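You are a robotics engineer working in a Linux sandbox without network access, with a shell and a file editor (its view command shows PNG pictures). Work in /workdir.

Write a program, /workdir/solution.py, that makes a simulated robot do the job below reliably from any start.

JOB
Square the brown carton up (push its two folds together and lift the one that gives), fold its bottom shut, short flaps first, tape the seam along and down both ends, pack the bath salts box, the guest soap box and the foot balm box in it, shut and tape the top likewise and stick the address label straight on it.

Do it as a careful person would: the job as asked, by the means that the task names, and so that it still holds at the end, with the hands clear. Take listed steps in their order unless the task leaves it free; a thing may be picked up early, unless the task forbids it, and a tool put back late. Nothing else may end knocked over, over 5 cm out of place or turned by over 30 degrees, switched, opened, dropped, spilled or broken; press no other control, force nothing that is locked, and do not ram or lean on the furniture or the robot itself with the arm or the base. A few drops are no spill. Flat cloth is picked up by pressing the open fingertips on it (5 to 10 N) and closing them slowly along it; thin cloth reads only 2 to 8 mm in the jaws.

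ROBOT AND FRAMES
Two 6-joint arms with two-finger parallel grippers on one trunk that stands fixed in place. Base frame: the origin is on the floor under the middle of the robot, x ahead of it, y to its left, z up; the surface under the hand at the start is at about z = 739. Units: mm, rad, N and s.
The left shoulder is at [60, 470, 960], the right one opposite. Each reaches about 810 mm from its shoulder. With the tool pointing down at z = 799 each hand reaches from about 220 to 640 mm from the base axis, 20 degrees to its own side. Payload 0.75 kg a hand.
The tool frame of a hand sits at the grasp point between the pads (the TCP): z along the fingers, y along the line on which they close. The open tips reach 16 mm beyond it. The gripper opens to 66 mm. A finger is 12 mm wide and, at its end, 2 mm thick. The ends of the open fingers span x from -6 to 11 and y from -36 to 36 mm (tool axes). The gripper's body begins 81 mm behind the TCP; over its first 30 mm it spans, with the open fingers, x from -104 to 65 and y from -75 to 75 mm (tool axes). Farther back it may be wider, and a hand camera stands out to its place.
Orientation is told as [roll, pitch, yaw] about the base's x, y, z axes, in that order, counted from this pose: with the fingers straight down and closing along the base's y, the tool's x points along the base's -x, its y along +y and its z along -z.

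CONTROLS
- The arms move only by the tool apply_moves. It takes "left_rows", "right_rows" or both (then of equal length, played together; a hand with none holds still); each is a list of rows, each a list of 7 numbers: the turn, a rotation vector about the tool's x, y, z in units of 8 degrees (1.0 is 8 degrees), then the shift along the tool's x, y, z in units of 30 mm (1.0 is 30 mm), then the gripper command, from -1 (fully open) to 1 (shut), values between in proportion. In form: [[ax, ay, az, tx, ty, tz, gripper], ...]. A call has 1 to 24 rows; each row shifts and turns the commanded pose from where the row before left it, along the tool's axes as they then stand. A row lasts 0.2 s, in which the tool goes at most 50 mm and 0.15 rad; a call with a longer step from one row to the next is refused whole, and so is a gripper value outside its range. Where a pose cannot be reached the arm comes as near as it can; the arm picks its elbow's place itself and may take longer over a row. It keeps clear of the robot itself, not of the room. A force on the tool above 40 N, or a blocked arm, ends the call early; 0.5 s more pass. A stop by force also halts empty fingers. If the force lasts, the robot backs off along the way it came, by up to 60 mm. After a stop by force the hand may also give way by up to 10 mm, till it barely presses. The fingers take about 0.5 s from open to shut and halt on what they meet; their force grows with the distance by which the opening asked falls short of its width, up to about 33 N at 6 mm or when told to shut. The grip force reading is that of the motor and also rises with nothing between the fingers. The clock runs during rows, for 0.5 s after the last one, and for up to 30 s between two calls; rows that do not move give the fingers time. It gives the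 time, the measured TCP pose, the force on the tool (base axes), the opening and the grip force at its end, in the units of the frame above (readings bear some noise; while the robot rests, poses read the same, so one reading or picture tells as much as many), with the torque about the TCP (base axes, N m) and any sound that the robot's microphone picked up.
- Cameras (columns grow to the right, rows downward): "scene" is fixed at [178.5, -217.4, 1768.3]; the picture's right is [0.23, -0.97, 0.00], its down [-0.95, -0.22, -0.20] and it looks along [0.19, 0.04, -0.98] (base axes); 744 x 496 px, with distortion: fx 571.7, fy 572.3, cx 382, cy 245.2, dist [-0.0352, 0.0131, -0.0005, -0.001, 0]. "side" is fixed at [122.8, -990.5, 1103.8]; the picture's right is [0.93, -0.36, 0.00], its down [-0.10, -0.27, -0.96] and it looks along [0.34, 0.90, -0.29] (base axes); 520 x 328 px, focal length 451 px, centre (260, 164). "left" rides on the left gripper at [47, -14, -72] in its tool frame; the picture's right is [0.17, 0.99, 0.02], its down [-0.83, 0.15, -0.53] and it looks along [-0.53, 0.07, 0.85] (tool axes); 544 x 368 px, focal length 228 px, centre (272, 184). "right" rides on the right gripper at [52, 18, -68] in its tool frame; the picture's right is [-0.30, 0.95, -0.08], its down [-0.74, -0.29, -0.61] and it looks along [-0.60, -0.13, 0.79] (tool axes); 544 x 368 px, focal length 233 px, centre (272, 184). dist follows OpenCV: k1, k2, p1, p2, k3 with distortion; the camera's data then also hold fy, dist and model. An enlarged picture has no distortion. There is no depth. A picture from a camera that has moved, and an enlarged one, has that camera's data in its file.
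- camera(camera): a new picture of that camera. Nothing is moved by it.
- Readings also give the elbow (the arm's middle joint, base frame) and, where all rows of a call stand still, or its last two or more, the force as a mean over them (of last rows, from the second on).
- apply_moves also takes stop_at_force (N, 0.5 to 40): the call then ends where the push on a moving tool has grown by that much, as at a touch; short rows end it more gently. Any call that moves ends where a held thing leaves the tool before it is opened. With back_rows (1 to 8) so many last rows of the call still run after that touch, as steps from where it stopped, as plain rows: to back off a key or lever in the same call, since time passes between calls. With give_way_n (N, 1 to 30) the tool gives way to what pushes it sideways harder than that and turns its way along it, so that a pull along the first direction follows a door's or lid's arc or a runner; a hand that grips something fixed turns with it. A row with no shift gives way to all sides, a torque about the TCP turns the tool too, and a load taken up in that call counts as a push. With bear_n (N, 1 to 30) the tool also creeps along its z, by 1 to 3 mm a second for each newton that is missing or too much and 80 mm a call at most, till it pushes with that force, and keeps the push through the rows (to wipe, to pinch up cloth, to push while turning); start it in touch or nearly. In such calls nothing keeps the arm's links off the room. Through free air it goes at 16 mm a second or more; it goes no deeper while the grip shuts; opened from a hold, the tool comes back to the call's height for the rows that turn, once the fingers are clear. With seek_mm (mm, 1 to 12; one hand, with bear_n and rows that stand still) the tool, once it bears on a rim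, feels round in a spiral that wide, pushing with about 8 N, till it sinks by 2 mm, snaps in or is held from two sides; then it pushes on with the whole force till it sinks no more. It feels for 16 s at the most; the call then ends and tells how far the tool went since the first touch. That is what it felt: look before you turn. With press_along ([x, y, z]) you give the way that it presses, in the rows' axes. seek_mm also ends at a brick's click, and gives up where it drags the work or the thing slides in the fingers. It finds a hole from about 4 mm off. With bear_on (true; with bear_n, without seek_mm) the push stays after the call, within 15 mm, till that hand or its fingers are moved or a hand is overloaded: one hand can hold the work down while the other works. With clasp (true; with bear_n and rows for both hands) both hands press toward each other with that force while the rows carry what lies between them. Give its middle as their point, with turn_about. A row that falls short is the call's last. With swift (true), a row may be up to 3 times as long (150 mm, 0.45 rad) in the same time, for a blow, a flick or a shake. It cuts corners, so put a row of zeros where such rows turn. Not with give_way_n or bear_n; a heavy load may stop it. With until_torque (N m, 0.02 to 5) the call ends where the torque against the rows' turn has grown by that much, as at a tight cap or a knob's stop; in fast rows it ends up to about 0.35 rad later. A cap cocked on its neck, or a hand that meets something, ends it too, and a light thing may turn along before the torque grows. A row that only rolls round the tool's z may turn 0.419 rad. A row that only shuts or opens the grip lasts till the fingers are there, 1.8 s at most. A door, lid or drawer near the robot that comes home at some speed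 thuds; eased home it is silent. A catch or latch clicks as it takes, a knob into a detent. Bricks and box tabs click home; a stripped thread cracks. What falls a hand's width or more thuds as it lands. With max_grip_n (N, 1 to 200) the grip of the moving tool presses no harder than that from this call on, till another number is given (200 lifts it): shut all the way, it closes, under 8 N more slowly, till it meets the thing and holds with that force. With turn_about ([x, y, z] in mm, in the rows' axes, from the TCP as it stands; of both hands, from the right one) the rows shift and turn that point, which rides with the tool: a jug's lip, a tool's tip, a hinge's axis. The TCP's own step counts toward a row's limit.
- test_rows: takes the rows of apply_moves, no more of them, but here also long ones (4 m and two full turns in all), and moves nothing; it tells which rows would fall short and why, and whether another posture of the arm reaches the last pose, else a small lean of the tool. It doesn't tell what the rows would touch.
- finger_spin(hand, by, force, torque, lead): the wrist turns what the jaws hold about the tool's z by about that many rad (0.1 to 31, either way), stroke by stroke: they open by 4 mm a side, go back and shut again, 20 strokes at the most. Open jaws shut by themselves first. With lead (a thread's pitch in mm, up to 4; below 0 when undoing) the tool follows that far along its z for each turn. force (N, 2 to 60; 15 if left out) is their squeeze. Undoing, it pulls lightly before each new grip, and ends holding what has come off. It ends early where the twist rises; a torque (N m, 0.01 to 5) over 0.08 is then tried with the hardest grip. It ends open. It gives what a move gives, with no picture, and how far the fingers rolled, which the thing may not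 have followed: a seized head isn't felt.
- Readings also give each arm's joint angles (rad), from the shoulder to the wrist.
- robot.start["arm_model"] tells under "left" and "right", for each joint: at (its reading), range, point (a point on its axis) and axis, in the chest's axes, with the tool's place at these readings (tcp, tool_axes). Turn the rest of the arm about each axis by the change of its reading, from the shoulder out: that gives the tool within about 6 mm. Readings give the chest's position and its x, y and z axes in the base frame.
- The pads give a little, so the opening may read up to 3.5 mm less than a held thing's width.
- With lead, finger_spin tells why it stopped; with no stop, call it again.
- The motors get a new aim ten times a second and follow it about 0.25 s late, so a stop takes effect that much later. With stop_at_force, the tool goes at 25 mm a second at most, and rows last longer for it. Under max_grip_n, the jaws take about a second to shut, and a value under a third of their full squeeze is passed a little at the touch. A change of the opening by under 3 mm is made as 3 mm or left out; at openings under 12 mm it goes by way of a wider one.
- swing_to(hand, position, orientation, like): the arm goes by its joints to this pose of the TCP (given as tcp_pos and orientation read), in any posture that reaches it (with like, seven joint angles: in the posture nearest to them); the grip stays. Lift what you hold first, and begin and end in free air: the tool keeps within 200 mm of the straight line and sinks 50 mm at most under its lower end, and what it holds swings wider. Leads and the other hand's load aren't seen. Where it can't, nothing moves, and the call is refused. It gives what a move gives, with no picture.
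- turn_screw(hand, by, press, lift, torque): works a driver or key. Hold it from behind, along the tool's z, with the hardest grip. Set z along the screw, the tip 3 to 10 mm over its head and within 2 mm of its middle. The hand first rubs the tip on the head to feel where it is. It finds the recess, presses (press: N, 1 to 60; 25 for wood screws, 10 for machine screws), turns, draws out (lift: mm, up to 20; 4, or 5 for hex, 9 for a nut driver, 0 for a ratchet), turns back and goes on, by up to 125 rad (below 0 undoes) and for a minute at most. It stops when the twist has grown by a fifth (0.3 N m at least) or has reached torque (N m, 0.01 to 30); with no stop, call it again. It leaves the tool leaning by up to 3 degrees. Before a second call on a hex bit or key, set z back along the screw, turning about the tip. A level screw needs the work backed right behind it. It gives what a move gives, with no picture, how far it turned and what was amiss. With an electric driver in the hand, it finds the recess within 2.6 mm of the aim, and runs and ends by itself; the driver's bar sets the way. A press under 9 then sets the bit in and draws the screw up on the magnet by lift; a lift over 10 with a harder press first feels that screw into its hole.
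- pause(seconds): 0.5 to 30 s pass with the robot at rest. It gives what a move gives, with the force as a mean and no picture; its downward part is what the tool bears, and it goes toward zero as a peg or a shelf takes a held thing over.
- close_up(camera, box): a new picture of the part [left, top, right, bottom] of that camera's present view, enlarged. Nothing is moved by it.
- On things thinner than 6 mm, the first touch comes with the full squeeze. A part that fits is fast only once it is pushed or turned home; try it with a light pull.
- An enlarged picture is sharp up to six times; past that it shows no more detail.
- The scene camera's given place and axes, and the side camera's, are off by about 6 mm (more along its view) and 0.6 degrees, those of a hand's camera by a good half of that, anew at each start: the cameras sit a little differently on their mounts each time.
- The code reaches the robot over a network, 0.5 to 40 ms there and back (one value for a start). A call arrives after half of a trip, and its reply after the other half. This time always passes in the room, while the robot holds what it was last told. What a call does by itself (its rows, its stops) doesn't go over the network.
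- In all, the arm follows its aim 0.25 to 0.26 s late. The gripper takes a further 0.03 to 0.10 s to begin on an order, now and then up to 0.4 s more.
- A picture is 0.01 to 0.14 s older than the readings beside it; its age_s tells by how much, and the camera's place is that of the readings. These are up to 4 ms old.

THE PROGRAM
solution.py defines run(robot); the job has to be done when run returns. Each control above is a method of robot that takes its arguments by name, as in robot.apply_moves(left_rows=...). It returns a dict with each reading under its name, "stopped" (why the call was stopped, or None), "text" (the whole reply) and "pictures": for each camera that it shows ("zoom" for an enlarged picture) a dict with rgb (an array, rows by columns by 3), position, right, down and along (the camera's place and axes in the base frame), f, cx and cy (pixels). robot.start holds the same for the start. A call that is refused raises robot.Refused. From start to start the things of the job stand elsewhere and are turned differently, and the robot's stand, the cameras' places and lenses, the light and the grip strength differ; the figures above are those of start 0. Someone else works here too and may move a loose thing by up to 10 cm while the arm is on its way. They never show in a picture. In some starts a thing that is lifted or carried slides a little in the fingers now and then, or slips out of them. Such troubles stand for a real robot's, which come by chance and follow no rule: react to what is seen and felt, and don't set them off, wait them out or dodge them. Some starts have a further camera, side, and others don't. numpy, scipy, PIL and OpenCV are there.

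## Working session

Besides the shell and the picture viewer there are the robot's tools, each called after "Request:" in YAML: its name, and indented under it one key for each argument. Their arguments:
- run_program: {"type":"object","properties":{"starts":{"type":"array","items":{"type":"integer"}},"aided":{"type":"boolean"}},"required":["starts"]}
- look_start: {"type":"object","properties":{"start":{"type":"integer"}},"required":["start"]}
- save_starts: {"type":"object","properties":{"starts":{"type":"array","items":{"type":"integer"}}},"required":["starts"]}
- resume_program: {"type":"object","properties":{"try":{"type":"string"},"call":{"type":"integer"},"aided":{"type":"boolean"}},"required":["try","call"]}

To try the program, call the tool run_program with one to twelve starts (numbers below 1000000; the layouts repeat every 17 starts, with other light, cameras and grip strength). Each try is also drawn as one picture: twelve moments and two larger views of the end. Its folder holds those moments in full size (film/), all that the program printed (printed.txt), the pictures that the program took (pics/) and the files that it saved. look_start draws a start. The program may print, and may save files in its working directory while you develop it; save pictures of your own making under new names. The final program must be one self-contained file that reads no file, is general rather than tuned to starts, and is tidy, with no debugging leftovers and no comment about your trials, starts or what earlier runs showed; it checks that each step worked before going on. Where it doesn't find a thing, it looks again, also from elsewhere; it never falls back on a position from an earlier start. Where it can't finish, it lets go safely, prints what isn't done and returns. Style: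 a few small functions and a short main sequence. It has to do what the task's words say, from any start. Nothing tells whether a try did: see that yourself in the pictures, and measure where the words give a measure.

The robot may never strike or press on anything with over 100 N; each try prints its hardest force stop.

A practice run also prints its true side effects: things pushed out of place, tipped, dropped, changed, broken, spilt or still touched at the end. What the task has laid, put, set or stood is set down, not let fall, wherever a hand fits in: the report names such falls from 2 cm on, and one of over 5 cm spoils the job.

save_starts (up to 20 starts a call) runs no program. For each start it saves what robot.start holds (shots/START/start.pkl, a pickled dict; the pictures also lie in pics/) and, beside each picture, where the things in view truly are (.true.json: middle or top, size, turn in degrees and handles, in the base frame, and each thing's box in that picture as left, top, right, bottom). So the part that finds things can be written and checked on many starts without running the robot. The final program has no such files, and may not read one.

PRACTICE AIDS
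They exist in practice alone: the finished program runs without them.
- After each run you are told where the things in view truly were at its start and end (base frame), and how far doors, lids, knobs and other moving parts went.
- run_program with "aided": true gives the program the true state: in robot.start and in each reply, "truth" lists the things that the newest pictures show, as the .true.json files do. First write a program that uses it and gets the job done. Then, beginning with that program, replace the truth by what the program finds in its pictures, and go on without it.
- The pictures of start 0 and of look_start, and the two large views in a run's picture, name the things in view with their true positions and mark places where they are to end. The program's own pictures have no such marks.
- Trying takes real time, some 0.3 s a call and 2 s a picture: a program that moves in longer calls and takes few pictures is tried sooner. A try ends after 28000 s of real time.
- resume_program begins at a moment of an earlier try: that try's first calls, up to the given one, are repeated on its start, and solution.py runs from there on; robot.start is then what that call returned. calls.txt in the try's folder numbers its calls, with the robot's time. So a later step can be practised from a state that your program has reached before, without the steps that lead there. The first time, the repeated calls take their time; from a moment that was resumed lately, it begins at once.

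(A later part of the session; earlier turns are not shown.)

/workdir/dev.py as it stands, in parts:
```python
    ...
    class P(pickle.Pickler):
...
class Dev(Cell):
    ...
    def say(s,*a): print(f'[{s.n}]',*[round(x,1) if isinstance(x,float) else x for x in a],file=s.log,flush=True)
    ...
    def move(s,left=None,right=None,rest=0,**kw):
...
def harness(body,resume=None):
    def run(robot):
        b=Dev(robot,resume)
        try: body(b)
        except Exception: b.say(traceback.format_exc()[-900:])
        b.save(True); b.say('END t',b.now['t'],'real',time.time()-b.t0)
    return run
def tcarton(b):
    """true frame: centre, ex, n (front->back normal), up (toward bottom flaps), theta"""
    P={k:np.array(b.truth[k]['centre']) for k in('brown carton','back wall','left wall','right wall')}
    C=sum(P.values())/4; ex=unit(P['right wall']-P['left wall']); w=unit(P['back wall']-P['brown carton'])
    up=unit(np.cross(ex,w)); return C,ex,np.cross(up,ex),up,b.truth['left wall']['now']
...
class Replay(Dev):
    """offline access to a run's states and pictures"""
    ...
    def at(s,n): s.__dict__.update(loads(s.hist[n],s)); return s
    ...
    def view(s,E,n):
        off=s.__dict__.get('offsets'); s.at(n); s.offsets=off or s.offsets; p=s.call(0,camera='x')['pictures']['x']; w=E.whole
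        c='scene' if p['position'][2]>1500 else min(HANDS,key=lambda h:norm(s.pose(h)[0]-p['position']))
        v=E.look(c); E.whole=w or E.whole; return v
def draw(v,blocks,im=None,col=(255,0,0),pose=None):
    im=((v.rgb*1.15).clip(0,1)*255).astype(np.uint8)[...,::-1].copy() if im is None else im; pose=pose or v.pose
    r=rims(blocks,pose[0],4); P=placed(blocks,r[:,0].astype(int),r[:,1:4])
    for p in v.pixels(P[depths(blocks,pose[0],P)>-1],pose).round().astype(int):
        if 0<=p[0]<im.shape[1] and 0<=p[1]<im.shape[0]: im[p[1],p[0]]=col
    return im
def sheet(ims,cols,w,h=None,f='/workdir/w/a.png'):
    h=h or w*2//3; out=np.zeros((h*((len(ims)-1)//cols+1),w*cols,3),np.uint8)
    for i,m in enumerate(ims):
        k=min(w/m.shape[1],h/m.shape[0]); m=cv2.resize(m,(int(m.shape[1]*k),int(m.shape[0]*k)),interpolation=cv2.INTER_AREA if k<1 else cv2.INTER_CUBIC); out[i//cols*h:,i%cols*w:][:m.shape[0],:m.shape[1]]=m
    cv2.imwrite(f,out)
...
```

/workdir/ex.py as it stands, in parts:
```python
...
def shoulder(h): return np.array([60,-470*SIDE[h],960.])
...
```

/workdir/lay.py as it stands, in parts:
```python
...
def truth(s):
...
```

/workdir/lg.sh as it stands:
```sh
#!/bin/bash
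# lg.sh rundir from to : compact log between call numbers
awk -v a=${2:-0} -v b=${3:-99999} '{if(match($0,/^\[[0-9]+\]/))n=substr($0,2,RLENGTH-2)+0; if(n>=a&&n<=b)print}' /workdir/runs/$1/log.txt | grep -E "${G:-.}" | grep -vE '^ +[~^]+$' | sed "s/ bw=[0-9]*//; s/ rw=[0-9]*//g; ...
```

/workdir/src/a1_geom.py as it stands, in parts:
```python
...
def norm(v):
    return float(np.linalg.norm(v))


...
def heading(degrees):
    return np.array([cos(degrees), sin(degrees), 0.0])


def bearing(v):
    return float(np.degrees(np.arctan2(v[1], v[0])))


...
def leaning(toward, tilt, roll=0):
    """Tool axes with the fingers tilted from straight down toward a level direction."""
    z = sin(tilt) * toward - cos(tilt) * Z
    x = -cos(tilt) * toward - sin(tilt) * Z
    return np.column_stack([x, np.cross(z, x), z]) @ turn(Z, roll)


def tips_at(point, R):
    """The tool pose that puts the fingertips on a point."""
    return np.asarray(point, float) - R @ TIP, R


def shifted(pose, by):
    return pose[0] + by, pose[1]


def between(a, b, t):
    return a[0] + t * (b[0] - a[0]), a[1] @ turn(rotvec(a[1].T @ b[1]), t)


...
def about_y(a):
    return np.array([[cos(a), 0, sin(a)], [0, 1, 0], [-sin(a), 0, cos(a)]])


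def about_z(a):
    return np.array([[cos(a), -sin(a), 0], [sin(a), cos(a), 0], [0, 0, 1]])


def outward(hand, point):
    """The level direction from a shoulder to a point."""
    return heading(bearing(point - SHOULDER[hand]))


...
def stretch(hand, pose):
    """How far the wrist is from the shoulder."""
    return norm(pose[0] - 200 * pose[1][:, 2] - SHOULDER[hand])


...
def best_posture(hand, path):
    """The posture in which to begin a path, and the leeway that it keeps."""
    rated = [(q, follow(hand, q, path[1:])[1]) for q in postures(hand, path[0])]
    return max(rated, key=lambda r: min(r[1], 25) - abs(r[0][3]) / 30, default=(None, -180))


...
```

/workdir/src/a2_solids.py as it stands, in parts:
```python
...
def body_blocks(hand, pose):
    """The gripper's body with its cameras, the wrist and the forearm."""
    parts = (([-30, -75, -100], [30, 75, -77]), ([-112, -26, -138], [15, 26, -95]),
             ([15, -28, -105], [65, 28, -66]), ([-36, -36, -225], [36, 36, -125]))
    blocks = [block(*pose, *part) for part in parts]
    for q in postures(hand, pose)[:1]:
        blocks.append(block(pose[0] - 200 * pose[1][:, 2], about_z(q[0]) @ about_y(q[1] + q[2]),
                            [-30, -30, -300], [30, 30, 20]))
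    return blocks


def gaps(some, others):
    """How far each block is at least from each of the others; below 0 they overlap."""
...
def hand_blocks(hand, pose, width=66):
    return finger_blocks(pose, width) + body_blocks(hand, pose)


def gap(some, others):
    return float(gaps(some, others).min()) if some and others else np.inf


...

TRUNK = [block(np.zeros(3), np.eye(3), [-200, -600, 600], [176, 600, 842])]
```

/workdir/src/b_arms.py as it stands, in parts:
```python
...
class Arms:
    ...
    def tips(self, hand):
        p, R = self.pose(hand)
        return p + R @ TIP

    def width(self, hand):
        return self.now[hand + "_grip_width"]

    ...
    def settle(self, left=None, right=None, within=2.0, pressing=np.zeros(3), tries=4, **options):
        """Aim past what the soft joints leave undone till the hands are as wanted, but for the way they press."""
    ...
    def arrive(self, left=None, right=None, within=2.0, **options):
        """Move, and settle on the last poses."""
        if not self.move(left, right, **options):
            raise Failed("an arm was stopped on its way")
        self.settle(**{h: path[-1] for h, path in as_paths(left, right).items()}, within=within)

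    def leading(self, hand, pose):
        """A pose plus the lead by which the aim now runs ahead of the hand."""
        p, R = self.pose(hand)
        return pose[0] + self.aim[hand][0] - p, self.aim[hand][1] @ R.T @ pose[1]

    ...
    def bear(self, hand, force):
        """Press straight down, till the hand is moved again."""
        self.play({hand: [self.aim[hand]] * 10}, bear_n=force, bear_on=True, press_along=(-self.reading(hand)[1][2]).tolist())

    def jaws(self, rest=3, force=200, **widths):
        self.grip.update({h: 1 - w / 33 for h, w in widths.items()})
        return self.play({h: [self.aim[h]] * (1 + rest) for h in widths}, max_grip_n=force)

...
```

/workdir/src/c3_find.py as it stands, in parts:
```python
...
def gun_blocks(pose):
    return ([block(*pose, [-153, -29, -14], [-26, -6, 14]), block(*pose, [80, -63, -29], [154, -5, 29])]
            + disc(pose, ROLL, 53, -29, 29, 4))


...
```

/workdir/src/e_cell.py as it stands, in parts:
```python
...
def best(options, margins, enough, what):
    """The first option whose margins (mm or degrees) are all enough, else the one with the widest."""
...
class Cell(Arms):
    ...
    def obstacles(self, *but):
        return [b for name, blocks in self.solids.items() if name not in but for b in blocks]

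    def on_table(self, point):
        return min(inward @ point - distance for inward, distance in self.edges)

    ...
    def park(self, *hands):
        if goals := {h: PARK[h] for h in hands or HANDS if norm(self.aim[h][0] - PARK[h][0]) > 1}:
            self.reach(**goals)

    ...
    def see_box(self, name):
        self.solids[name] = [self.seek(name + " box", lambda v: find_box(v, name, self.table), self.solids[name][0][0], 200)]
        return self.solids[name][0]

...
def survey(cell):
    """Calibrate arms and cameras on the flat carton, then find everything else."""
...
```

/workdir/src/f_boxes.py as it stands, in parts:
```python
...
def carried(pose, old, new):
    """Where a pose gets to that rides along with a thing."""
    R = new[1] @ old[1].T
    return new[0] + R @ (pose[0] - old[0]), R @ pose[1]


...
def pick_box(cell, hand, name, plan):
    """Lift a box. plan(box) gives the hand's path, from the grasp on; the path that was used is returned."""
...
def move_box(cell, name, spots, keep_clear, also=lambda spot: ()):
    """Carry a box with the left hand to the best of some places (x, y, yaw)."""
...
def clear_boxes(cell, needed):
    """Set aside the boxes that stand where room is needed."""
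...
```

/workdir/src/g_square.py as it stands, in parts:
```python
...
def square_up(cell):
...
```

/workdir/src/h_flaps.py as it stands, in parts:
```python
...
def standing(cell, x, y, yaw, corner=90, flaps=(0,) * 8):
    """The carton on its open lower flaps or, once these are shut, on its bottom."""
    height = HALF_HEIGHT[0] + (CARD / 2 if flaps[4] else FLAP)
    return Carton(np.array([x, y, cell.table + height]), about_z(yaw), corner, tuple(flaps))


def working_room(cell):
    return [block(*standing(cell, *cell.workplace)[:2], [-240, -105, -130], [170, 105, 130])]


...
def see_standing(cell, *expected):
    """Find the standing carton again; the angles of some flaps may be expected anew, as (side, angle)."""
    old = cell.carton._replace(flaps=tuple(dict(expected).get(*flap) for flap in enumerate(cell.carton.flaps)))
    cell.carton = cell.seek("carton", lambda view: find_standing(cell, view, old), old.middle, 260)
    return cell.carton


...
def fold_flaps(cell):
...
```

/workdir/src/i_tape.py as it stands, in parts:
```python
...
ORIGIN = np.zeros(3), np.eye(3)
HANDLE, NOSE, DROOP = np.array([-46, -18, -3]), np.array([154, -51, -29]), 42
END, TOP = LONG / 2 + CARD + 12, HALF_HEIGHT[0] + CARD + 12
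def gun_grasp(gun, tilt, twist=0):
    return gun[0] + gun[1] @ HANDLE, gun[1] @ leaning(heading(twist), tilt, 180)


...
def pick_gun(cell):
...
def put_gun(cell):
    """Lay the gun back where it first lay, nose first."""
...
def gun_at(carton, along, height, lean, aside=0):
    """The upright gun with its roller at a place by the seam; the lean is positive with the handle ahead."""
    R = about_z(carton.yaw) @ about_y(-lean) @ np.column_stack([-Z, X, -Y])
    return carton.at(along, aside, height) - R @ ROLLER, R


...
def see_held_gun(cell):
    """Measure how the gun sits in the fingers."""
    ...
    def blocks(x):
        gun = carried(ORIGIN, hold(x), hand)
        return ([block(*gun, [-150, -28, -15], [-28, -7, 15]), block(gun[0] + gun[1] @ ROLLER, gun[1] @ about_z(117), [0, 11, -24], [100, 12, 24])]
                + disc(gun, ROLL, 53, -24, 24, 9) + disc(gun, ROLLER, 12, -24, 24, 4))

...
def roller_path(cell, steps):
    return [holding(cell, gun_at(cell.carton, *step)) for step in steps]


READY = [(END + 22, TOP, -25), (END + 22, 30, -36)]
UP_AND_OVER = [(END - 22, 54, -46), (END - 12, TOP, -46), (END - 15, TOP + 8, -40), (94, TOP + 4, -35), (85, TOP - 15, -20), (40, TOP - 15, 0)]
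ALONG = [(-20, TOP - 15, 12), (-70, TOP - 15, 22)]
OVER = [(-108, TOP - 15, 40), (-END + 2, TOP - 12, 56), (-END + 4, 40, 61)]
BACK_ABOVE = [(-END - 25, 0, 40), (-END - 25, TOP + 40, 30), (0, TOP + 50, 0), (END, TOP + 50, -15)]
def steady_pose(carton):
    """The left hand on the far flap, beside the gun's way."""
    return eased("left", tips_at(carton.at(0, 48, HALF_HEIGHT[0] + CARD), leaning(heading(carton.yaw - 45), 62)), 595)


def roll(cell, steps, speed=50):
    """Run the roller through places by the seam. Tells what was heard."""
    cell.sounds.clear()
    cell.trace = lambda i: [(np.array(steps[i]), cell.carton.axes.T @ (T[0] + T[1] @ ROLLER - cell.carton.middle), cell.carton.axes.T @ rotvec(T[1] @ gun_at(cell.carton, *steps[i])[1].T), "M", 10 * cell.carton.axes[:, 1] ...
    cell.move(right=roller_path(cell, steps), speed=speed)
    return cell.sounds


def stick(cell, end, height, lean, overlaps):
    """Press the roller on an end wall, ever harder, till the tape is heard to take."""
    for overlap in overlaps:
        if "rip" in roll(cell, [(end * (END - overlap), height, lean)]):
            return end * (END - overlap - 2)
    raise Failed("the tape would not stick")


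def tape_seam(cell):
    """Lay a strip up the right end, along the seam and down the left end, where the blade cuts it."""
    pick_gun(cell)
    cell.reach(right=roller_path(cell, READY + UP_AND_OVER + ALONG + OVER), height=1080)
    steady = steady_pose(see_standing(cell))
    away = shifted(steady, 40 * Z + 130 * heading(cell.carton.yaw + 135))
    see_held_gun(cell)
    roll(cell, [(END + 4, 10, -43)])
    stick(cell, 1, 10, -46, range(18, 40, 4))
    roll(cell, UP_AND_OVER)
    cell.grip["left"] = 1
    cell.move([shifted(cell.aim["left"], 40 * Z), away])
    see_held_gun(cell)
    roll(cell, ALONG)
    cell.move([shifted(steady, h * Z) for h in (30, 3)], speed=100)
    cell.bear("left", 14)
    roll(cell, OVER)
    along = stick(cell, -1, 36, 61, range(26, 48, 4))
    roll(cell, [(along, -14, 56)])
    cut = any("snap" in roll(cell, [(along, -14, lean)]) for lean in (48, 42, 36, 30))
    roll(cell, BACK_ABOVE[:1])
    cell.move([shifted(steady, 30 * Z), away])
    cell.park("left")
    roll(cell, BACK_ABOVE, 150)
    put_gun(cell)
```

```bash
cd /workdir && cat > src/j_flip.py <<'EOF'


# ---------------------------------------------------------------- turning the carton over

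PIVOT, CLASP = -30, 6


def clasp_poses(middle, yaw, angle=0, off=0):
    """Shut fingertips nearly square on both end walls. They roll with the carton, the left ones less, as its weight helps."""
    reach = (LONG / 2 + CARD + 1 + off) * heading(yaw)
    return (tips_at(middle - reach, leaning(heading(yaw - 12), 84, np.interp(angle, [0, 50, 140, 180], [-70, -20, -20, 20]))),
            tips_at(middle + reach, leaning(heading(yaw + 169), 82, 170 - angle)))


def carry(cell, steps):
    """Clasp the carton at the first of some places (middle, yaw, roll), take it through the others and let go."""
    left, right = zip(*(clasp_poses(*step) for step in steps))
    cell.arrive(*clasp_poses(*steps[0], 9))
    cell.move(left[0], right[0], speed=40)
    cell.push = {"left": CLASP * heading(steps[0][1]), "right": -CLASP * heading(steps[0][1])}
    cell.trace = lambda i: [(np.array(T[1:4]) @ (cell.tips("left") - T[0]), np.array(T[1:4]) @ (cell.tips("right") - T[0]), bearing(T[1]), 57 * T[1][2], "roll", bearing([T[3][2], -T[3] @ heading(steps[0][1] + 90)])) for T in [tcarton(cell)]][0]  # DEV
    cell.move(list(left), list(right), speed=80)
    cell.push = {h: 0 * Z for h in HANDS}
    cell.move(left[-1], right[-1], rest=1)
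    cell.move(*clasp_poses(*steps[-1], 9), speed=60)


def turn_over(cell):
    """Carry the carton to the workplace by its upper half, take it again lower down and roll it over."""
    old, yaw = see_standing(cell), cell.workplace[2]
    moved, new = standing(cell, *cell.workplace), standing(cell, *cell.workplace, 90, (0,) * 4 + (90,) * 4)
    across = [(carton.at(0, 0, height), carton.yaw, 0) for carton, height in ((old, 25), (old, 40), (moved, 40), (moved, 23))]
    over = ([(moved.at(0, 0, PIVOT), yaw, 0)] + [(moved.at(0, 0, PIVOT + 55), yaw, angle) for angle in np.linspace(0, 180, 7)]
            + [(new.at(0, 0, -PIVOT), yaw, 180)])
    begin, end = (old.at(0, 0, 120), old.yaw, 0, 18), (new.at(0, 0, 190), yaw, 180, 24)
    cell.reach(*map(list, zip(*(clasp_poses(*step) for step in [begin] + across + over))), left_width=0, right_width=0)
    carry(cell, across)
    carry(cell, over)
    cell.move(*clasp_poses(*end))
    cell.carton = new
EOF
cat > src/k_pack.py <<'EOF'


# ---------------------------------------------------------------- packing

# For each box: its place along and across the carton, the height of what it comes to stand on,
# and how far ahead of its middle and how deep it is gripped. The ends stay free for the short flaps.
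STOWAGE = {"bath salts": (-20, 11, 7, 22, 20), "guest soap": (41, 25, 7, 10, 12), "foot balm": (-12, 18, 44, 10, 15)}
PACKING_TILT = 25


def packing_grasp(name, box):
    middle, R, half = box
    return tips_at(middle + R @ [STOWAGE[name][3], 0, half[2] - STOWAGE[name][4]], leaning(R[:, 0], PACKING_TILT))


def turned_away(box):
    """The same box with its x pointing away from the right shoulder."""
    return box[0], box[1] @ about_z(180 * (box[1][:, 0] @ outward("right", box[0]) < 0)), box[2]


def packing_margins(cell, name, box):
    grasp = packing_grasp(name, turned_away(box))
    yield 580 - stretch("right", shifted(grasp, 110 * Z))
    yield from cell.margins("right", [shifted(grasp, 110 * Z), grasp], cell.obstacles(name))


def stowing_path(carton, name, half):
    """The right hand's way down between the flaps with a box, leaning toward the middle."""
    along, across, floor = STOWAGE[name][:3]
    grasp, axes = packing_grasp(name, (*ORIGIN, half)), carton.axes @ about_y(-along / 5) @ about_z(90)
    return [carried(grasp, ORIGIN, (carton.at(along, y, z + half[2] - HALF_HEIGHT[0] - CARD / 2), axes))
            for y, z in ((0, 205), (across / 2, 160), (across, 115), (across, floor + 11))]


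def pack_box(cell, name):
    """Put a box in with the right hand; the left one first brings it within its reach."""
    spots = [(x, y, bearing(outward("right", np.array([x, y, 0]))) + askew + end) for askew in (0, 15, -15)
             for x, y in sorted(itertools.product(range(260, 520, 20), range(-40, 180, 20)), key=lambda s: np.hypot(s[0] - 345, s[1] - 90))
             for end in (0, 180)]
    for _ in range(3):
        if min(packing_margins(cell, name, cell.solids[name][0])) > 5:
            break
        move_box(cell, name, spots, [], lambda spot: packing_margins(cell, name, spot))
        cell.park("left")
        cell.see_box(name)
    half = cell.solids[name][0][2]
    pick_box(cell, "right", name, lambda box: [packing_grasp(name, turned_away(box))])
    path = stowing_path(cell.carton, name, half)
    cell.reach(right=path, height=990)
    cell.settle(right=path[0])
    cell.trace = lambda i: [cell.carton.axes.T @ (p - cell.carton.middle) + 52.4 * Z for p in (cell.tips("right"), np.array(cell.truth[name + " box"]["centre"]))] + [cell.truth[name + " box"].get("tilt"), cell.truth[name + " box"]["n"], cell.now["right_force"]]  # DEV
    cell.move(right=[cell.leading("right", pose) for pose in path[1:]], speed=70)
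    cell.jaws(right=min(cell.width("right") + 9, 66))
    cell.move(right=path[::-1], speed=100)
    cell.park("right")


def pack(cell):
    for name in STOWAGE:
        cell.solids["carton"] = see_standing(cell).blocks()
        pack_box(cell, name)
    cell.solids["carton"] = []
EOF
python3 - <<'EOF'
p='/workdir/src/i_tape.py'; s=open(p).read()
a=s.index('def tape_seam')
s=s[:a]+'''def feel_top(cell):
    """Correct the height of the gun in the fingers while its roller stands on the carton."""
    gun = carried(ORIGIN, cell.gun_hold, cell.pose("right"))
    error = (gun[0] + gun[1] @ ROLLER - cell.carton.at(0, 0, TOP))[2]
    cell.say("felt", error)  # DEV
    cell.gun_hold = shifted(cell.gun_hold, error * gun[1][2])


def tape_seam(cell):
    """Lay a strip up the right end, along the seam and down the left end, where the blade cuts it."""
    pick_gun(cell)
    cell.reach(right=roller_path(cell, READY + UP_AND_OVER + ALONG + OVER), height=1080)
    steady = steady_pose(see_standing(cell))
    away = shifted(steady, 40 * Z + 130 * heading(cell.carton.yaw + 135))
    see_held_gun(cell)
    roll(cell, [(END + 4, 10, -43)])
    stick(cell, 1, 10, -46, range(22, 40, 4))
    roll(cell, UP_AND_OVER)
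    cell.grip["left"] = 1
    cell.move([shifted(cell.aim["left"], 40 * Z), away])
    see_held_gun(cell)
    feel_top(cell)
    roll(cell, ALONG)
    cell.move([shifted(steady, h * Z) for h in (30, 3)], speed=100)
    cell.bear("left", 12)
    roll(cell, OVER)
    along = stick(cell, -1, 36, 61, range(28, 48, 4))
    roll(cell, [(along, -22, 57), (along, -6, 57)])
    cut = any("snap" in roll(cell, [(along, -6, lean)]) for lean in (46, 40, 34))
    roll(cell, BACK_ABOVE[:2])
    cell.move([shifted(steady, 30 * Z), away])
    cell.park("left")
    roll(cell, BACK_ABOVE[1:], 150)
    put_gun(cell)
'''
open(p,'w').write(s)
EOF
cat > src/m_main.py <<'EOF'


# ---------------------------------------------------------------- the job

def find_workplace(cell, upright):
    """Where the carton has to stand, bottom up or upright, for both hands to reach all that they do at it."""
    fixed, hold = cell.obstacles(*BOXES), gun_grasp(ORIGIN, DROOP)

    def margins(place):
        carton = standing(cell, *place, 90, (0,) * 4 + (90 * upright,) * 4)
        yield cell.on_table(carton.at(-110, -75, 0)) / 2 + 25
        yield cell.on_table(carton.at(110, -75, 0))
        yield gap(carton.blocks(), fixed) - 25
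        yield 595 - stretch("right", tips_at(carton.at(-25, 77, 110), DOWN))
        yield 590 - stretch("left", steady_pose(carton))
        yield 562 - stretch("right", carried(hold, ORIGIN, gun_at(carton, END + 4, 10, -46)))
        for step in (END + 4, 10, -46), (-END, 40, 61), (-END, -22, 57):
            yield gap(hand_blocks("right", carried(hold, ORIGIN, gun_at(carton, *step))), cell.obstacles("gun", *BOXES)) - 10
        for step in [(carton.at(0, 0, -PIVOT), carton.yaw, angle, 9) for angle in (0, 180)] * upright:
            for hand, pose in zip(HANDS, clasp_poses(*step)):
                yield min(gap(hand_blocks(hand, pose, 0), fixed) - 10, 3 * best_posture(hand, [pose])[1] + 3)

    wanted = (420, -170, -52) if upright else (400, -165, -49)
    places = sorted(itertools.product(range(380, 461, 10), range(-230, -109, 10), range(-62, -41, 2)),
                    key=lambda place: norm(np.subtract(place, wanted) * [1, 1, 4]))
    return best(places, margins, 12, "stand the carton")
EOF
cat > w/t.py <<'EOF'
import sys; sys.path.insert(0,'/workdir')
import dev; from dev import *
ob=dev.best
def nb(o,m,e,w):
    c=ob(o,m,e,w); M=np.array(list(m(c))); print(c,{i:round(v) for i,v in enumerate(M) if v<12},end=' '); return c
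dev.best=nb
for k,c in pickle.load(open('/workdir/w/cells.pkl','rb')).items() if 0 else enumerate([pickle.load(open('/workdir/w/cells.pkl','rb'))[k] for k in range(17)]):
    c.solids['trunk']=TRUNK; print(k,end=' ')
    for u in 0,1:
        try: find_workplace(c,u)
        except Failed: print('FAIL',end=' ')
    print()
EOF
time python3 w/t.py
```

```text
0 (400, -170, -48) {} (400, -120, -62) {2: 8, 3: 3, 4: 6, 8: 1} 
1 (400, -170, -48) {} (410, -120, -62) {3: -2, 4: -2, 8: -2, 10: -2, 12: 3} 
2 (400, -170, -48) {} (410, -120, -62) {3: -2, 4: -2, 8: -1, 10: 3, 12: 8} 
3 (400, -170, -48) {} (400, -120, -62) {3: 3, 4: 6, 8: 2} 
4 (400, -170, -48) {} (400, -160, -54) {4: 8, 8: 2, 11: 10} 
5 (410, -180, -44) {} (410, -120, -62) {3: -2, 4: -2, 8: 0} 
6 (410, -190, -44) {0: 6, 4: 7} (400, -120, -60) {0: 2, 3: 1, 8: 7, 10: 1, 12: 6} 
7 (400, -170, -48) {} (420, -140, -60) {3: 5, 4: -3, 8: -2, 10: 4, 12: 9} 
8 (420, -170, -44) {0: 2, 3: 2, 5: 10} (400, -120, -62) {0: 8, 3: 3, 4: 6, 8: 1} 
9 (400, -170, -48) {} (410, -160, -52) {4: 8, 8: 1, 9: 12, 11: 9} 
10 (400, -170, -48) {} (430, -140, -58) {2: 1, 3: -2, 4: -3, 8: -3} 
11 (400, -170, -48) {} (420, -140, -62) {2: 0, 3: 5, 4: -3, 8: 0} 
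12 (410, -170, -44) {} FAIL 
13 (400, -170, -48) {} (410, -120, -62) {3: -2, 4: -2, 8: -1, 10: 3, 12: 8} 
14 (400, -170, -48) {} (420, -140, -60) {2: 4, 3: 5, 4: -3, 8: -2} 
15 (390, -170, -50) {} (420, -140, -62) {3: 5, 4: -3, 8: 0, 10: -2, 12: -1} 
16 (400, -170, -48) {} (400, -120, -62) {3: 3, 4: 6, 8: 2, 10: 6, 12: 11} 
real	0m29.873s
user	0m29.938s
sys	0m0.064s
```

```bash
cd /workdir && cat > w/t2.py <<'EOF'
import sys; sys.path.insert(0,'/workdir')
from dev import *
c=pickle.load(open('/workdir/w/cells.pkl','rb'))[0]; print(c.table)
for place in (400,-165,-50),(420,-170,-52):
  C=standing(c,*place,90,(90,)*8); print(place,stretch('left',steady_pose(C)),np.degrees(np.arccos(-steady_pose(C)[1][2,2])))
  for droop in 42,47:
    for z in -22,-6:
        out=[]
        for lean in 45,50,55,60:
            p=carried(gun_grasp(ORIGIN,droop),ORIGIN,gun_at(C,-END,z,lean)); g=gaps(hand_blocks('right',p),TRUNK).ravel(); G=gun_blocks(gun_at(C,-END,z,lean))
            out.append(f'{lean}: {g.min():.0f}#{g.argmin()} gun{gap(G,TRUNK):.0f} aa{gap(hand_blocks("right",p),hand_blocks("left",steady_pose(C),0)):.0f}/{gap(G,hand_blocks("left",steady_pose(C),0)):.0f}')
        print(droop,z,*out)
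EOF
python3 w/t2.py
```

```text
739.0
(400, -165, -50) 572.0906432813871 62.0
42 -22 45: 47#6 gun67 aa93/16 50: 33#6 gun62 aa104/20 55: 18#8 gun57 aa113/27 60: -0#8 gun52 aa122/32
42 -6 45: 62#6 gun67 aa94/13 50: 48#6 gun63 aa104/20 55: 34#8 gun57 aa113/26 60: 16#8 gun53 aa122/30
47 -22 45: 49#6 gun67 aa95/16 50: 35#6 gun62 aa106/20 55: 20#6 gun57 aa116/27 60: 3#8 gun52 aa117/32
47 -6 45: 64#6 gun67 aa96/13 50: 51#6 gun63 aa107/20 55: 36#6 gun57 aa117/26 60: 19#8 gun53 aa117/30
(420, -170, -52) 593.0135313557745 63.522643607706975
42 -22 45: 51#8 gun92 aa92/15 50: 35#8 gun87 aa102/19 55: 18#8 gun83 aa111/26 60: -0#8 gun72 aa113/31
42 -6 45: 67#8 gun92 aa92/13 50: 51#8 gun88 aa102/18 55: 34#8 gun83 aa112/24 60: 16#8 gun79 aa112/29
47 -22 45: 56#8 gun92 aa93/15 50: 39#8 gun87 aa102/19 55: 21#8 gun83 aa100/26 60: 3#8 gun72 aa100/31
47 -6 45: 72#8 gun92 aa94/13 50: 55#8 gun88 aa102/18 55: 37#8 gun83 aa100/24 60: 19#8 gun79 aa99/29
```

```bash
cd /workdir && sed -i 's/\[176, 600, 842\]/[175, 600, 830]/' src/a2_solids.py && sed -i 's/(-END, -22, 57)/(-END, -22, 54)/; s/(420, -170, -52) if/(410, -165, -52) if/' src/m_main.py && sed -i 's/(along, -22, 57), (along, -6, 57)/(along, -22, 55), (along, -6, 55)/' src/i_tape.py && time python3 w/t.py
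```

```text
0 (400, -170, -48) {} (410, -150, -52) {} 
1 (400, -170, -48) {} (420, -140, -50) {3: 7, 10: 5, 11: 11, 12: 10} 
2 (400, -170, -48) {} (400, -150, -54) {} 
3 (400, -170, -48) {} (400, -150, -54) {} 
4 (400, -170, -48) {} (400, -150, -54) {} 
5 (410, -180, -44) {} (410, -140, -54) {} 
6 (410, -190, -44) {0: 6, 4: 7} (400, -120, -60) {0: 2, 3: 1, 10: 1, 12: 6} 
7 (400, -170, -48) {} (380, -130, -60) {} 
8 (420, -170, -44) {0: 2, 3: 2, 5: 10} (400, -130, -60) {0: 6, 3: 10, 4: 7} 
9 (400, -170, -48) {} (410, -150, -52) {} 
10 (400, -170, -48) {} (410, -140, -54) {} 
11 (400, -170, -48) {} (390, -140, -58) {} 
12 (410, -170, -44) {} (380, -190, -62) {0: 6, 4: -5, 10: -2, 12: -1} 
13 (400, -170, -48) {} (380, -110, -62) {3: 11, 10: 11} 
14 (400, -170, -48) {} (410, -140, -54) {} 
15 (390, -170, -50) {} (380, -150, -58) {} 
16 (400, -170, -48) {} (410, -150, -52) {} 
real	0m12.683s
user	0m12.858s
sys	0m0.016s
```

```bash
cd /workdir && cat > solution.py <<'EOF'
import sys; sys.path.insert(0,'/workdir')
from dev import *
def body(b):
    b.quiet=1; b.solids['trunk']=TRUNK
    if b.n==0: survey(b)
    if b.n<80:
        b.workplace=find_workplace(b,False); b.say('== workplace',b.workplace)
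        square_up(b); b.park('right'); see_standing(b); b.say('== standing')
        fold_flaps(b); b.park('right'); b.say('== folded')
    tape_seam(b); b.park('right'); b.say('== taped')
    b.workplace=find_workplace(b,True); clear_boxes(b,working_room(b)); b.park()
    turn_over(b); b.park(); b.say('== turned')
    pack(b); b.say('== packed')
    if b.n<80 or not b.truth:
        see_standing(b); fold_flaps(b); b.park('right'); b.say('== folded')
        tape_seam(b); b.park('right'); b.say('== taped')
run=harness(body,('086_start5',155))
EOF
export OMP_NUM_THREADS=1; python3 dry.py; time python3 dry.py 0 1 2 3 4 5 6 7 8 9 10 11 12 13 14 15 16 | cut -c1-900 > w/dry.txt; head -3 w/dry.txt
```

```text
t=458 calls=308 right carton -4 pack_box:53<pack:61; right carton -4 pack_box:52<pack:61; right carton 1 pack_box:54<pack:61; arm-arm 11 fold_long_flaps:157<fold_flaps:177; arm-arm 4 fold_long_flaps:161<fold_flaps:177; arm-arm -4 fold_long_flaps:163<fold_flaps:177 
0: t=683 calls=459 left trunk 12 drag:79<slide_flat:97; left trunk 12 drag:80<slide_flat:97; left trunk 11 drag:81<slide_flat:97; arm-arm 5 fold_long_flaps:161<fold_flaps:177; right carton -11 pack_box:52<pack:61; right carton -19 pack_box:53<pack:61; right carton -4 pack_box:54<pack:61; left trunk 7 pick_box:42<move_box:82; left trunk 7 pick_box:43<move_box:82; arm-arm 3 fold_long_flaps:163<fold_flaps:177 
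1: t=651 calls=422 right carton -12 pack_box:52<pack:61; right carton -20 pack_box:53<pack:61; right carton -2 pack_box:54<pack:61; arm-arm 4 fold_long_flaps:161<fold_flaps:177; arm-arm 3 fold_long_flaps:163<fold_flaps:177 
2: t=670 calls=453 arm-arm 5 fold_long_flaps:161<fold_flaps:177; right carton -5 pack_box:52<pack:61; right carton -5 pack_box:53<pack:61; right carton -5 pack_box:54<pack:61; arm-arm 4 fold_long_flaps:163<fold_flaps:177 
real	1m41.846s
user	3m12.025s
sys	0m0.504s
```

```bash
cd /workdir && sed -i 's/(\[15, -28, -105\], \[65, 28, -66\])/([15, -28, -90], [68, 28, -64])/' src/a2_solids.py && cat > w/t2.py <<'EOF'
import sys; sys.path.insert(0,'/workdir')
from dev import *
c=pickle.load(open('/workdir/w/cells.pkl','rb'))[0]
C=standing(c,410,-150,-52,90,(0,)*4+(90,)*4)
for name in STOWAGE:
    half=np.array(BOXES[name][1])/2; P=stowing_path(C,name,half); print(name,best_posture('right',P)[1])
    for p in P[:3]+[between(P[2],P[3],t) for t in (.5,1)]:
        g=gaps(hand_blocks('right',p,2*half[1]),C.blocks()); bx=carried(ORIGIN,packing_grasp(name,(*ORIGIN,half)),p)
        print(C.axes.T@(p[0]+p[1]@TIP-C.middle)+52.4*Z,'fing',g[:8].min().round(),*[f'{n}{v.min():.0f}/{v.argmin()}' for n,v in zip(('rail','dummy','cam','wrist','arm'),g[8:])],'box',round(gap([(*bx,half*1.08)],C.blocks())))
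EOF
python3 w/t2.py
```

```text
bath salts 7.766439997300182
[-20.  22. 225.] fing 59.0 rail113/1 dummy139/1 cam88/1 wrist156/1 arm208/1 box 22
[-20.   27.5 180. ] fing 38.0 rail68/1 dummy94/1 cam43/1 wrist111/1 arm161/1 box 10
[-20.  33. 135.] fing 32.0 rail38/10 dummy66/1 cam13/1 wrist66/1 arm116/1 box 5
[-20.   33.   86.5] fing 32.0 rail20/10 dummy43/7 cam4/1 wrist24/1 arm67/1 box 5
[-20.  33.  38.] fing 26.0 rail20/9 dummy-1/7 cam4/1 wrist3/1 arm20/1 box 5
guest soap 9.583157380542524
[ 40.6  10.  223. ] fing 54.0 rail105/1 dummy134/1 cam84/1 wrist151/1 arm204/1 box 32
[ 40.6  22.5 178. ] fing 32.0 rail60/1 dummy89/1 cam39/1 wrist106/1 arm158/1 box 19
[ 40.6  35.  133. ] fing 27.0 rail40/4 dummy63/4 cam13/1 wrist61/1 arm112/1 box 7
[40.6 35.  84.5] fing 27.0 rail6/4 dummy37/7 cam6/1 wrist23/1 arm64/1 box 7
[40.6 35.  36. ] fing 25.0 rail6/4 dummy-7/7 cam6/0 wrist3/1 arm20/1 box 7
foot balm 12.896504868465705
[-11.9  10.  226. ] fing 67.0 rail116/1 dummy141/1 cam90/1 wrist159/1 arm209/1 box 35
[-11.9  19.  181. ] fing 46.0 rail71/1 dummy96/1 cam45/1 wrist114/1 arm163/1 box 25
[-11.9  28.  136. ] fing 37.0 rail37/10 dummy62/1 cam9/1 wrist69/1 arm117/1 box 16
[-11.9  28.  106. ] fing 37.0 rail26/10 dummy49/1 cam-1/1 wrist39/1 arm87/1 box 16
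[-11.9  28.   76. ] fing 37.0 rail26/10 dummy36/7 cam-1/1 wrist15/1 arm57/1 box 16
```

```bash
cd /workdir && sed -i 's/(-12, 18, 44, 10, 15)/(-12, 24, 44, 10, 15)/' src/k_pack.py
```

```text
(no output)
```

Request:
resume_program:
  try: "086_start5"
  call: 155
  aided: true

```text
start 5: the program ran to its end; ended at 908 s after 309 calls; force stops 0; side effects: none; picture: runs/092_start5/film.png
truly, at the start (base frame, mm): brown carton middle [502.0, -165.0, 736.0], turned -89.0 degrees; bath salts box middle [459.0, 61.0, 754.0], turned 167.0 degrees; brown carton inside top [457.0, -166.0, 812.0], turned -89.0 degrees; guest soap box middle [629.0, 200.0, 749.0], turned -11.0 degrees; foot balm box middle [427.0, 206.0, 752.0], turned 76.0 degrees; address label middle [619.0, 83.0, 809.0], turned -106.0 degrees; brown carton left bottom flap middle [416.0, -132.0, 742.0], turned to 0.0 degrees (shut 90.0, open 0.0); brown carton front bottom flap middle [413.0, -167.0, 736.0], turned to 0.0 degrees (shut 90.0, open 0.0); brown carton left wall middle [501.0, -130.0, 742.0], turned to 2.0 degrees (shut 90.0, open 0.0); brown carton back bottom flap middle [417.0, -317.0, 745.0], turned to 0.0 degrees (shut 90.0, open 0.0); brown carton right bottom flap middle [421.0, -352.0, 738.0], turned to -0.0 degrees (shut 90.0, open 0.0); brown carton back wall middle [505.0, -315.0, 745.0], turned to 178.0 degrees (shut 90.0, open 0.0); label feeder middle [643.0, 76.0, 771.0], turned -106.0 degrees; brown carton left top flap middle [586.0, -128.0, 742.0], turned to 0.0 degrees (shut 90.0, open 0.0); brown carton front top flap middle [591.0, -163.0, 736.0], turned to 0.0 degrees (shut 90.0, open 0.0); brown carton right wall middle [506.0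, -350.0, 738.0], turned to 2.0 degrees (shut 90.0, open 0.0)
truly, at the end (base frame, mm): brown carton middle [472.0, -89.0, 786.0], turned -55.0 degrees; bath salts box middle [404.0, -100.0, 761.0], turned -145.0 degrees; brown carton inside top [410.0, -133.0, 742.0], turned -55.0 degrees; guest soap box middle [453.0, -153.0, 756.0], turned 34.0 degrees; foot balm box middle [419.0, -105.0, 798.0], turned 33.0 degrees; address label middle [619.0, 83.0, 809.0], turned -106.0 degrees; red tape gun middle [484.0, -558.0, 763.0], turned -48.0 degrees
truly, parts that move: brown carton left bottom flap turns from 90 (shut) to 0 (open) degrees: 0 at the start, -1.7 to 150.5 on the way, 89.9 at the end; brown carton front bottom flap turns from 90 (shut) to 0 (open) degrees: 0 at the start, 0 to 90.4 on the way, 90.2 at the end; brown carton left wall turns from 90 (shut) to 0 (open) degrees: 2 at the start, 2 to 135 on the way, 87.7 at the end; brown carton back bottom flap turns from 90 (shut) to 0 (open) degrees: 0 at the start, -4.9 to 90.4 on the way, 90.2 at the end; brown carton right bottom flap turns from 90 (shut) to 0 (open) degrees: -0 at the start, -0.2 to 154 on the way, 89.9 at the end; brown carton back wall turns from 90 (shut) to 0 (open) degrees: 178 at the start, 45 to 178 on the way, 92.3 at the end; brown carton left top flap turns from 90 (shut) to 0 (open) degrees: 0 at the start, -0.3 to 0.5 on the way, 0.5 at the end; brown carton front top flap turns from 90 (shut) to 0 (open) degrees: 0 at the start, -7.8 to 1.8 on the way, 0.6 at the end
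```

```bash
cd /workdir && W=120 ./lg.sh $(ls runs | tail -1)
```

```text
[168] seen 1 [419 -171 -47 87 90 90 90 90] [86] [424 -170 860] btf=4
[169] hold [-58 -17 -16] [2 -46 -0] [68]
[170] [129 10 -43] [135 9 11] [-0 -1 -1] M -3 btf=4
[171] rip
[171] [103 10 -46] [129 9 1] [0 -5 -3] M -5 btf=4
[172] [103 54 -46] [128 10 43] [1 -5 -3] M -5 btf=4
[173] [113 66 -46] [124 8 60] [-0 -3 -2] M -1 btf=4
[174] [110 74 -40] [123 12 70] [0 -4 -2] M -0 btf=4
[175] [94 70 -35] [103 13 68] [0 -3 -2] M 0 btf=4
[176] snap rip
[176] [85 51 -20] [85 12 67] [0 0 -3] M 4 btf=3
[177] rip
[177] [40 51 0] [38 8 67] [0 0 -2] M 2 btf=3
[179] hold [-59 -16 -16] [2 -46 0] [52]
[179] felt -4
[180] rip rip
[180] [-20 51 12] [-16 7 66] [-0 -1 -2] M -0 btf=3
[181] rip rip
[181] [-70 51 22] [-56 4 67] [-0 -3 -1] M -2 btf=3
[184] rip
[184] [-108 51 40] [-93 -2 66] [-0 -4 -2] M -2 btf=-2 | [361 -225 860 -47 90]
[185] [-123 54 56] [-125 -7 52] [0 -0 -4] M 4 btf=-5 | [358 -228 860 -47 90]
[186] [-121 40 61] [-123 -7 38] [1 0 -4] M 4 btf=-5
[187] [-97 36 61] [-121 -7 26] [2 4 -3] M 7 btf=-5
[188] [-93 36 61] [-122 -6 22] [2 6 -2] M 7 btf=-5
[189] rip
[189] [-89 36 61] [-121 -7 21] [2 6 -3] M 8 btf=-5
[190] [-87 -22 55] [-121 -8 -35] [0 6 -4] M 3 btf=-5
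[191] [-87 -6 55] [-123 -10 -27] [1 8 -5] M 10 btf=-5
[192] [-87 -6 46] [-129 -7 -15] [0 7 -4] M 4 btf=-5
[193] [-87 -6 40] [-134 -9 -10] [-0 8 -3] M 5 btf=-6 | [357 -230 860 -47 90]
[194] [-87 -6 34] [-139 -4 -7] [-0 8 -3] M 4 btf=-6
[195] [-150 0 40] [-174 -8 -12] [-1 6 -5] M 4 btf=-6
[196] snap
[196] [-150 106 30] [-173 -5 98] [-1 5 -4] M 2 btf=-6
[200] [-150 106 30] [-173 -2 99] [-0 5 -3] M 2 | [335 -252 860 -44 90]
[201] [0 116 0] [1 13 118] [2 0 -3] M -0
[202] [125 116 -15] [127 11 115] [0 -0 -3] M -1
[212] == taped
[234] seen 2 [385 -199 -44 87 90 90 90 90] [93] [390 -199 860]
[241] [-117 -0 17] [112 -5 18] -44 0 roll -0
[242] [-117 -0 17] [112 -4 19] -44 1 roll 0 | [334 -253 873 -45 90]
[243] [-114 -1 18] [113 -4 18] -58 1 roll 0 | [352 -173 874 -59 90]
[244] [-115 -1 18] [113 -4 18] -58 0 roll 0 | [351 -172 860 -58 90]
[252] [-116 -8 -36] [113 -3 -33] -56 0 roll -0 | [351 -176 861 -56 90]
[253] [-115 -7 -36] [113 -3 -32] -57 0 roll -0 | [351 -176 913 -57 90]
[254] [-115 -9 -33] [113 -3 -31] -56 0 roll 29 | [345 -180 873 -57 60]
[255] [-115 -9 -30] [113 -3 -29] -56 0 roll 58 | [357 -171 834 -57 31]
[256] [-115 -7 -24] [113 -0 -28] -56 -0 roll 87 | [385 -153 807 -57 2]
[257] [-115 -1 -21] [112 0 -27] -57 0 roll 117 | [420 -130 800 -57 27]
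[258] [-115 2 -21] [113 2 -28] -56 0 roll 146 | [453 -108 814 -57 57]
[259] [-115 5 -23] [113 4 -29] -55 -0 roll 176 | [473 -92 847 -56 86]
[260] [-115 5 -23] [113 4 -26] -55 0 roll 180 | [473 -90 786 -56 90]
[265] == turned
[266] seen 1 [403 -129 -56 92 0 -8 2 6] [80] [412 -137 786]
[330] [-21 27 179] [-20 9 186] 4 330 [-0 0 0] | [474 -93 786 -55 90]
[331] [-21 31 133] [-20 13 140] 4 331 [1 1 -0]
[332] [-22 32 39] [-20 15 45] 4 332 [0 1 1]
[336] seen 1 [403 -132 -55 92 -0 -7 1 7] [84] [413 -139 786]
[417] [40 22 177] [39 12 182] 8 417 [0 0 0]
[418] [40 33 133] [40 23 139] 8 418 [-1 -1 0]
[419] [41 37 40] [42 28 45] 9 419 [-0 0 5]
[423] seen 1 [402 -127 -55 92 0 -7 1 8] [80] [411 -135 786] | [472 -89 786 -55 90]
[459] [-13 23 180] [-12 14 182] 3 459 [0 -0 1]
[460] [-12 36 137] [-12 27 139] 3 460 [0 1 1]
[461] [-13 35 77] [-12 26 80] 3 461 [-0 0 1]
[464] == packed
[464] END t 908 real 587
```

```bash
cd /workdir; cat > w/t2.py <<'EOF'
import sys; sys.path.insert(0,'/workdir')
from dev import *
r=Replay('092_start5'); E=r.at(266).eyes; v=r.view(E,266); r.at(267); im=draw(v,r.carton.blocks())
T=standing(r,412,-137,-55.5,88,(0,)*4+(90,)*4); im2=draw(v,T.blocks())
v=r.view(E,423); 
sheet([im,im2],2,750,750)
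for n in range(195,201): r.at(n); print(n,r.carton.axes.T@(r.tips('left')-r.carton.middle),r.carton.axes.T@(r.aim['left'][0]-r.pose('left')[0]),tcarton(r)[0],r.now['left_force'])
print(' '.join(l.split()[3][:2] for l in open('/workdir/runs/092_start5/calls.txt').readlines()[211:464]))
EOF
python3 w/t2.py
```

```text
195 [ 0.5 63.  55. ] [1.2 6.4 0.2] [ 415.5 -179.5  860. ] [-2.6, 4.9, 13.4]
196 [ 0.5 63.  55. ] [1.2 6.4 0.2] [ 415.5 -179.5  860. ] [-2.2, 4.8, 13.7]
197 [-95.2 123.2  71.7] [ 2.5 16.5 22. ] [ 395.8 -195.   860. ] [7.2, -6.1, -2.5]
198 [-665.6  461.6  171.3] [-14.4  -2.6  -7.7] [ 390.5 -199.   860. ] [4.8, 2.9, 1.7]
199 [-680.2  458.2  161.9] [0.7 0.4 1.7] [ 390.5 -199.   860. ] [5.2, 2.4, 2.4]
200 [-680.7  457.6  161.6] [1.3 1.  1.9] [ 390.5 -199.   860. ] [4.1, 1.6, 0.5]
ap cl ap ap ca ap ap cl ap ap ap ap ap ap ap ap ap ap ap ap ap ap cl ap ap ap ap ap ap ap ap ap ap ap ap ap ap ap ap ap ap ap ap ap ap ap ap ap ap ap ap ap ap ap cl cl ap ap ca ap ap ap ap ap ap ap ap ap ap ap ap ap ap ap cl cl ap ap ca ap ap cl ap ap ca ap ap cl ap ap ca ap ap cl ap ap ca ap ap cl ap ap ca ap ap cl ap ap ap ap ap ap ap ap ap ap ap ap ap ap ap ap ap ap cl cl ap ap ca ap ap cl ap ap ca ap ap ap ap ap ap ap ap ap ap ap ap ap ap ap ap ap cl cl ap ca ap ap ap ap ap ap ap ap ap ap ap ap ap ap ap ap ap ap ap cl cl ap ca ap ap ap ap ap ap ap ap ap ap ap ap ap ap cl cl ap ap ca ap ap ap ap ap ap ap ap ap ap ap ap ap cl cl ap ca ap ap ap ap ap ap ap ap ap ap cl cl ap ap ca ap ap cl ap ap ap ap ap ap ap ap ap ap ap ap ap ap ap ap ap ap ap ap
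```

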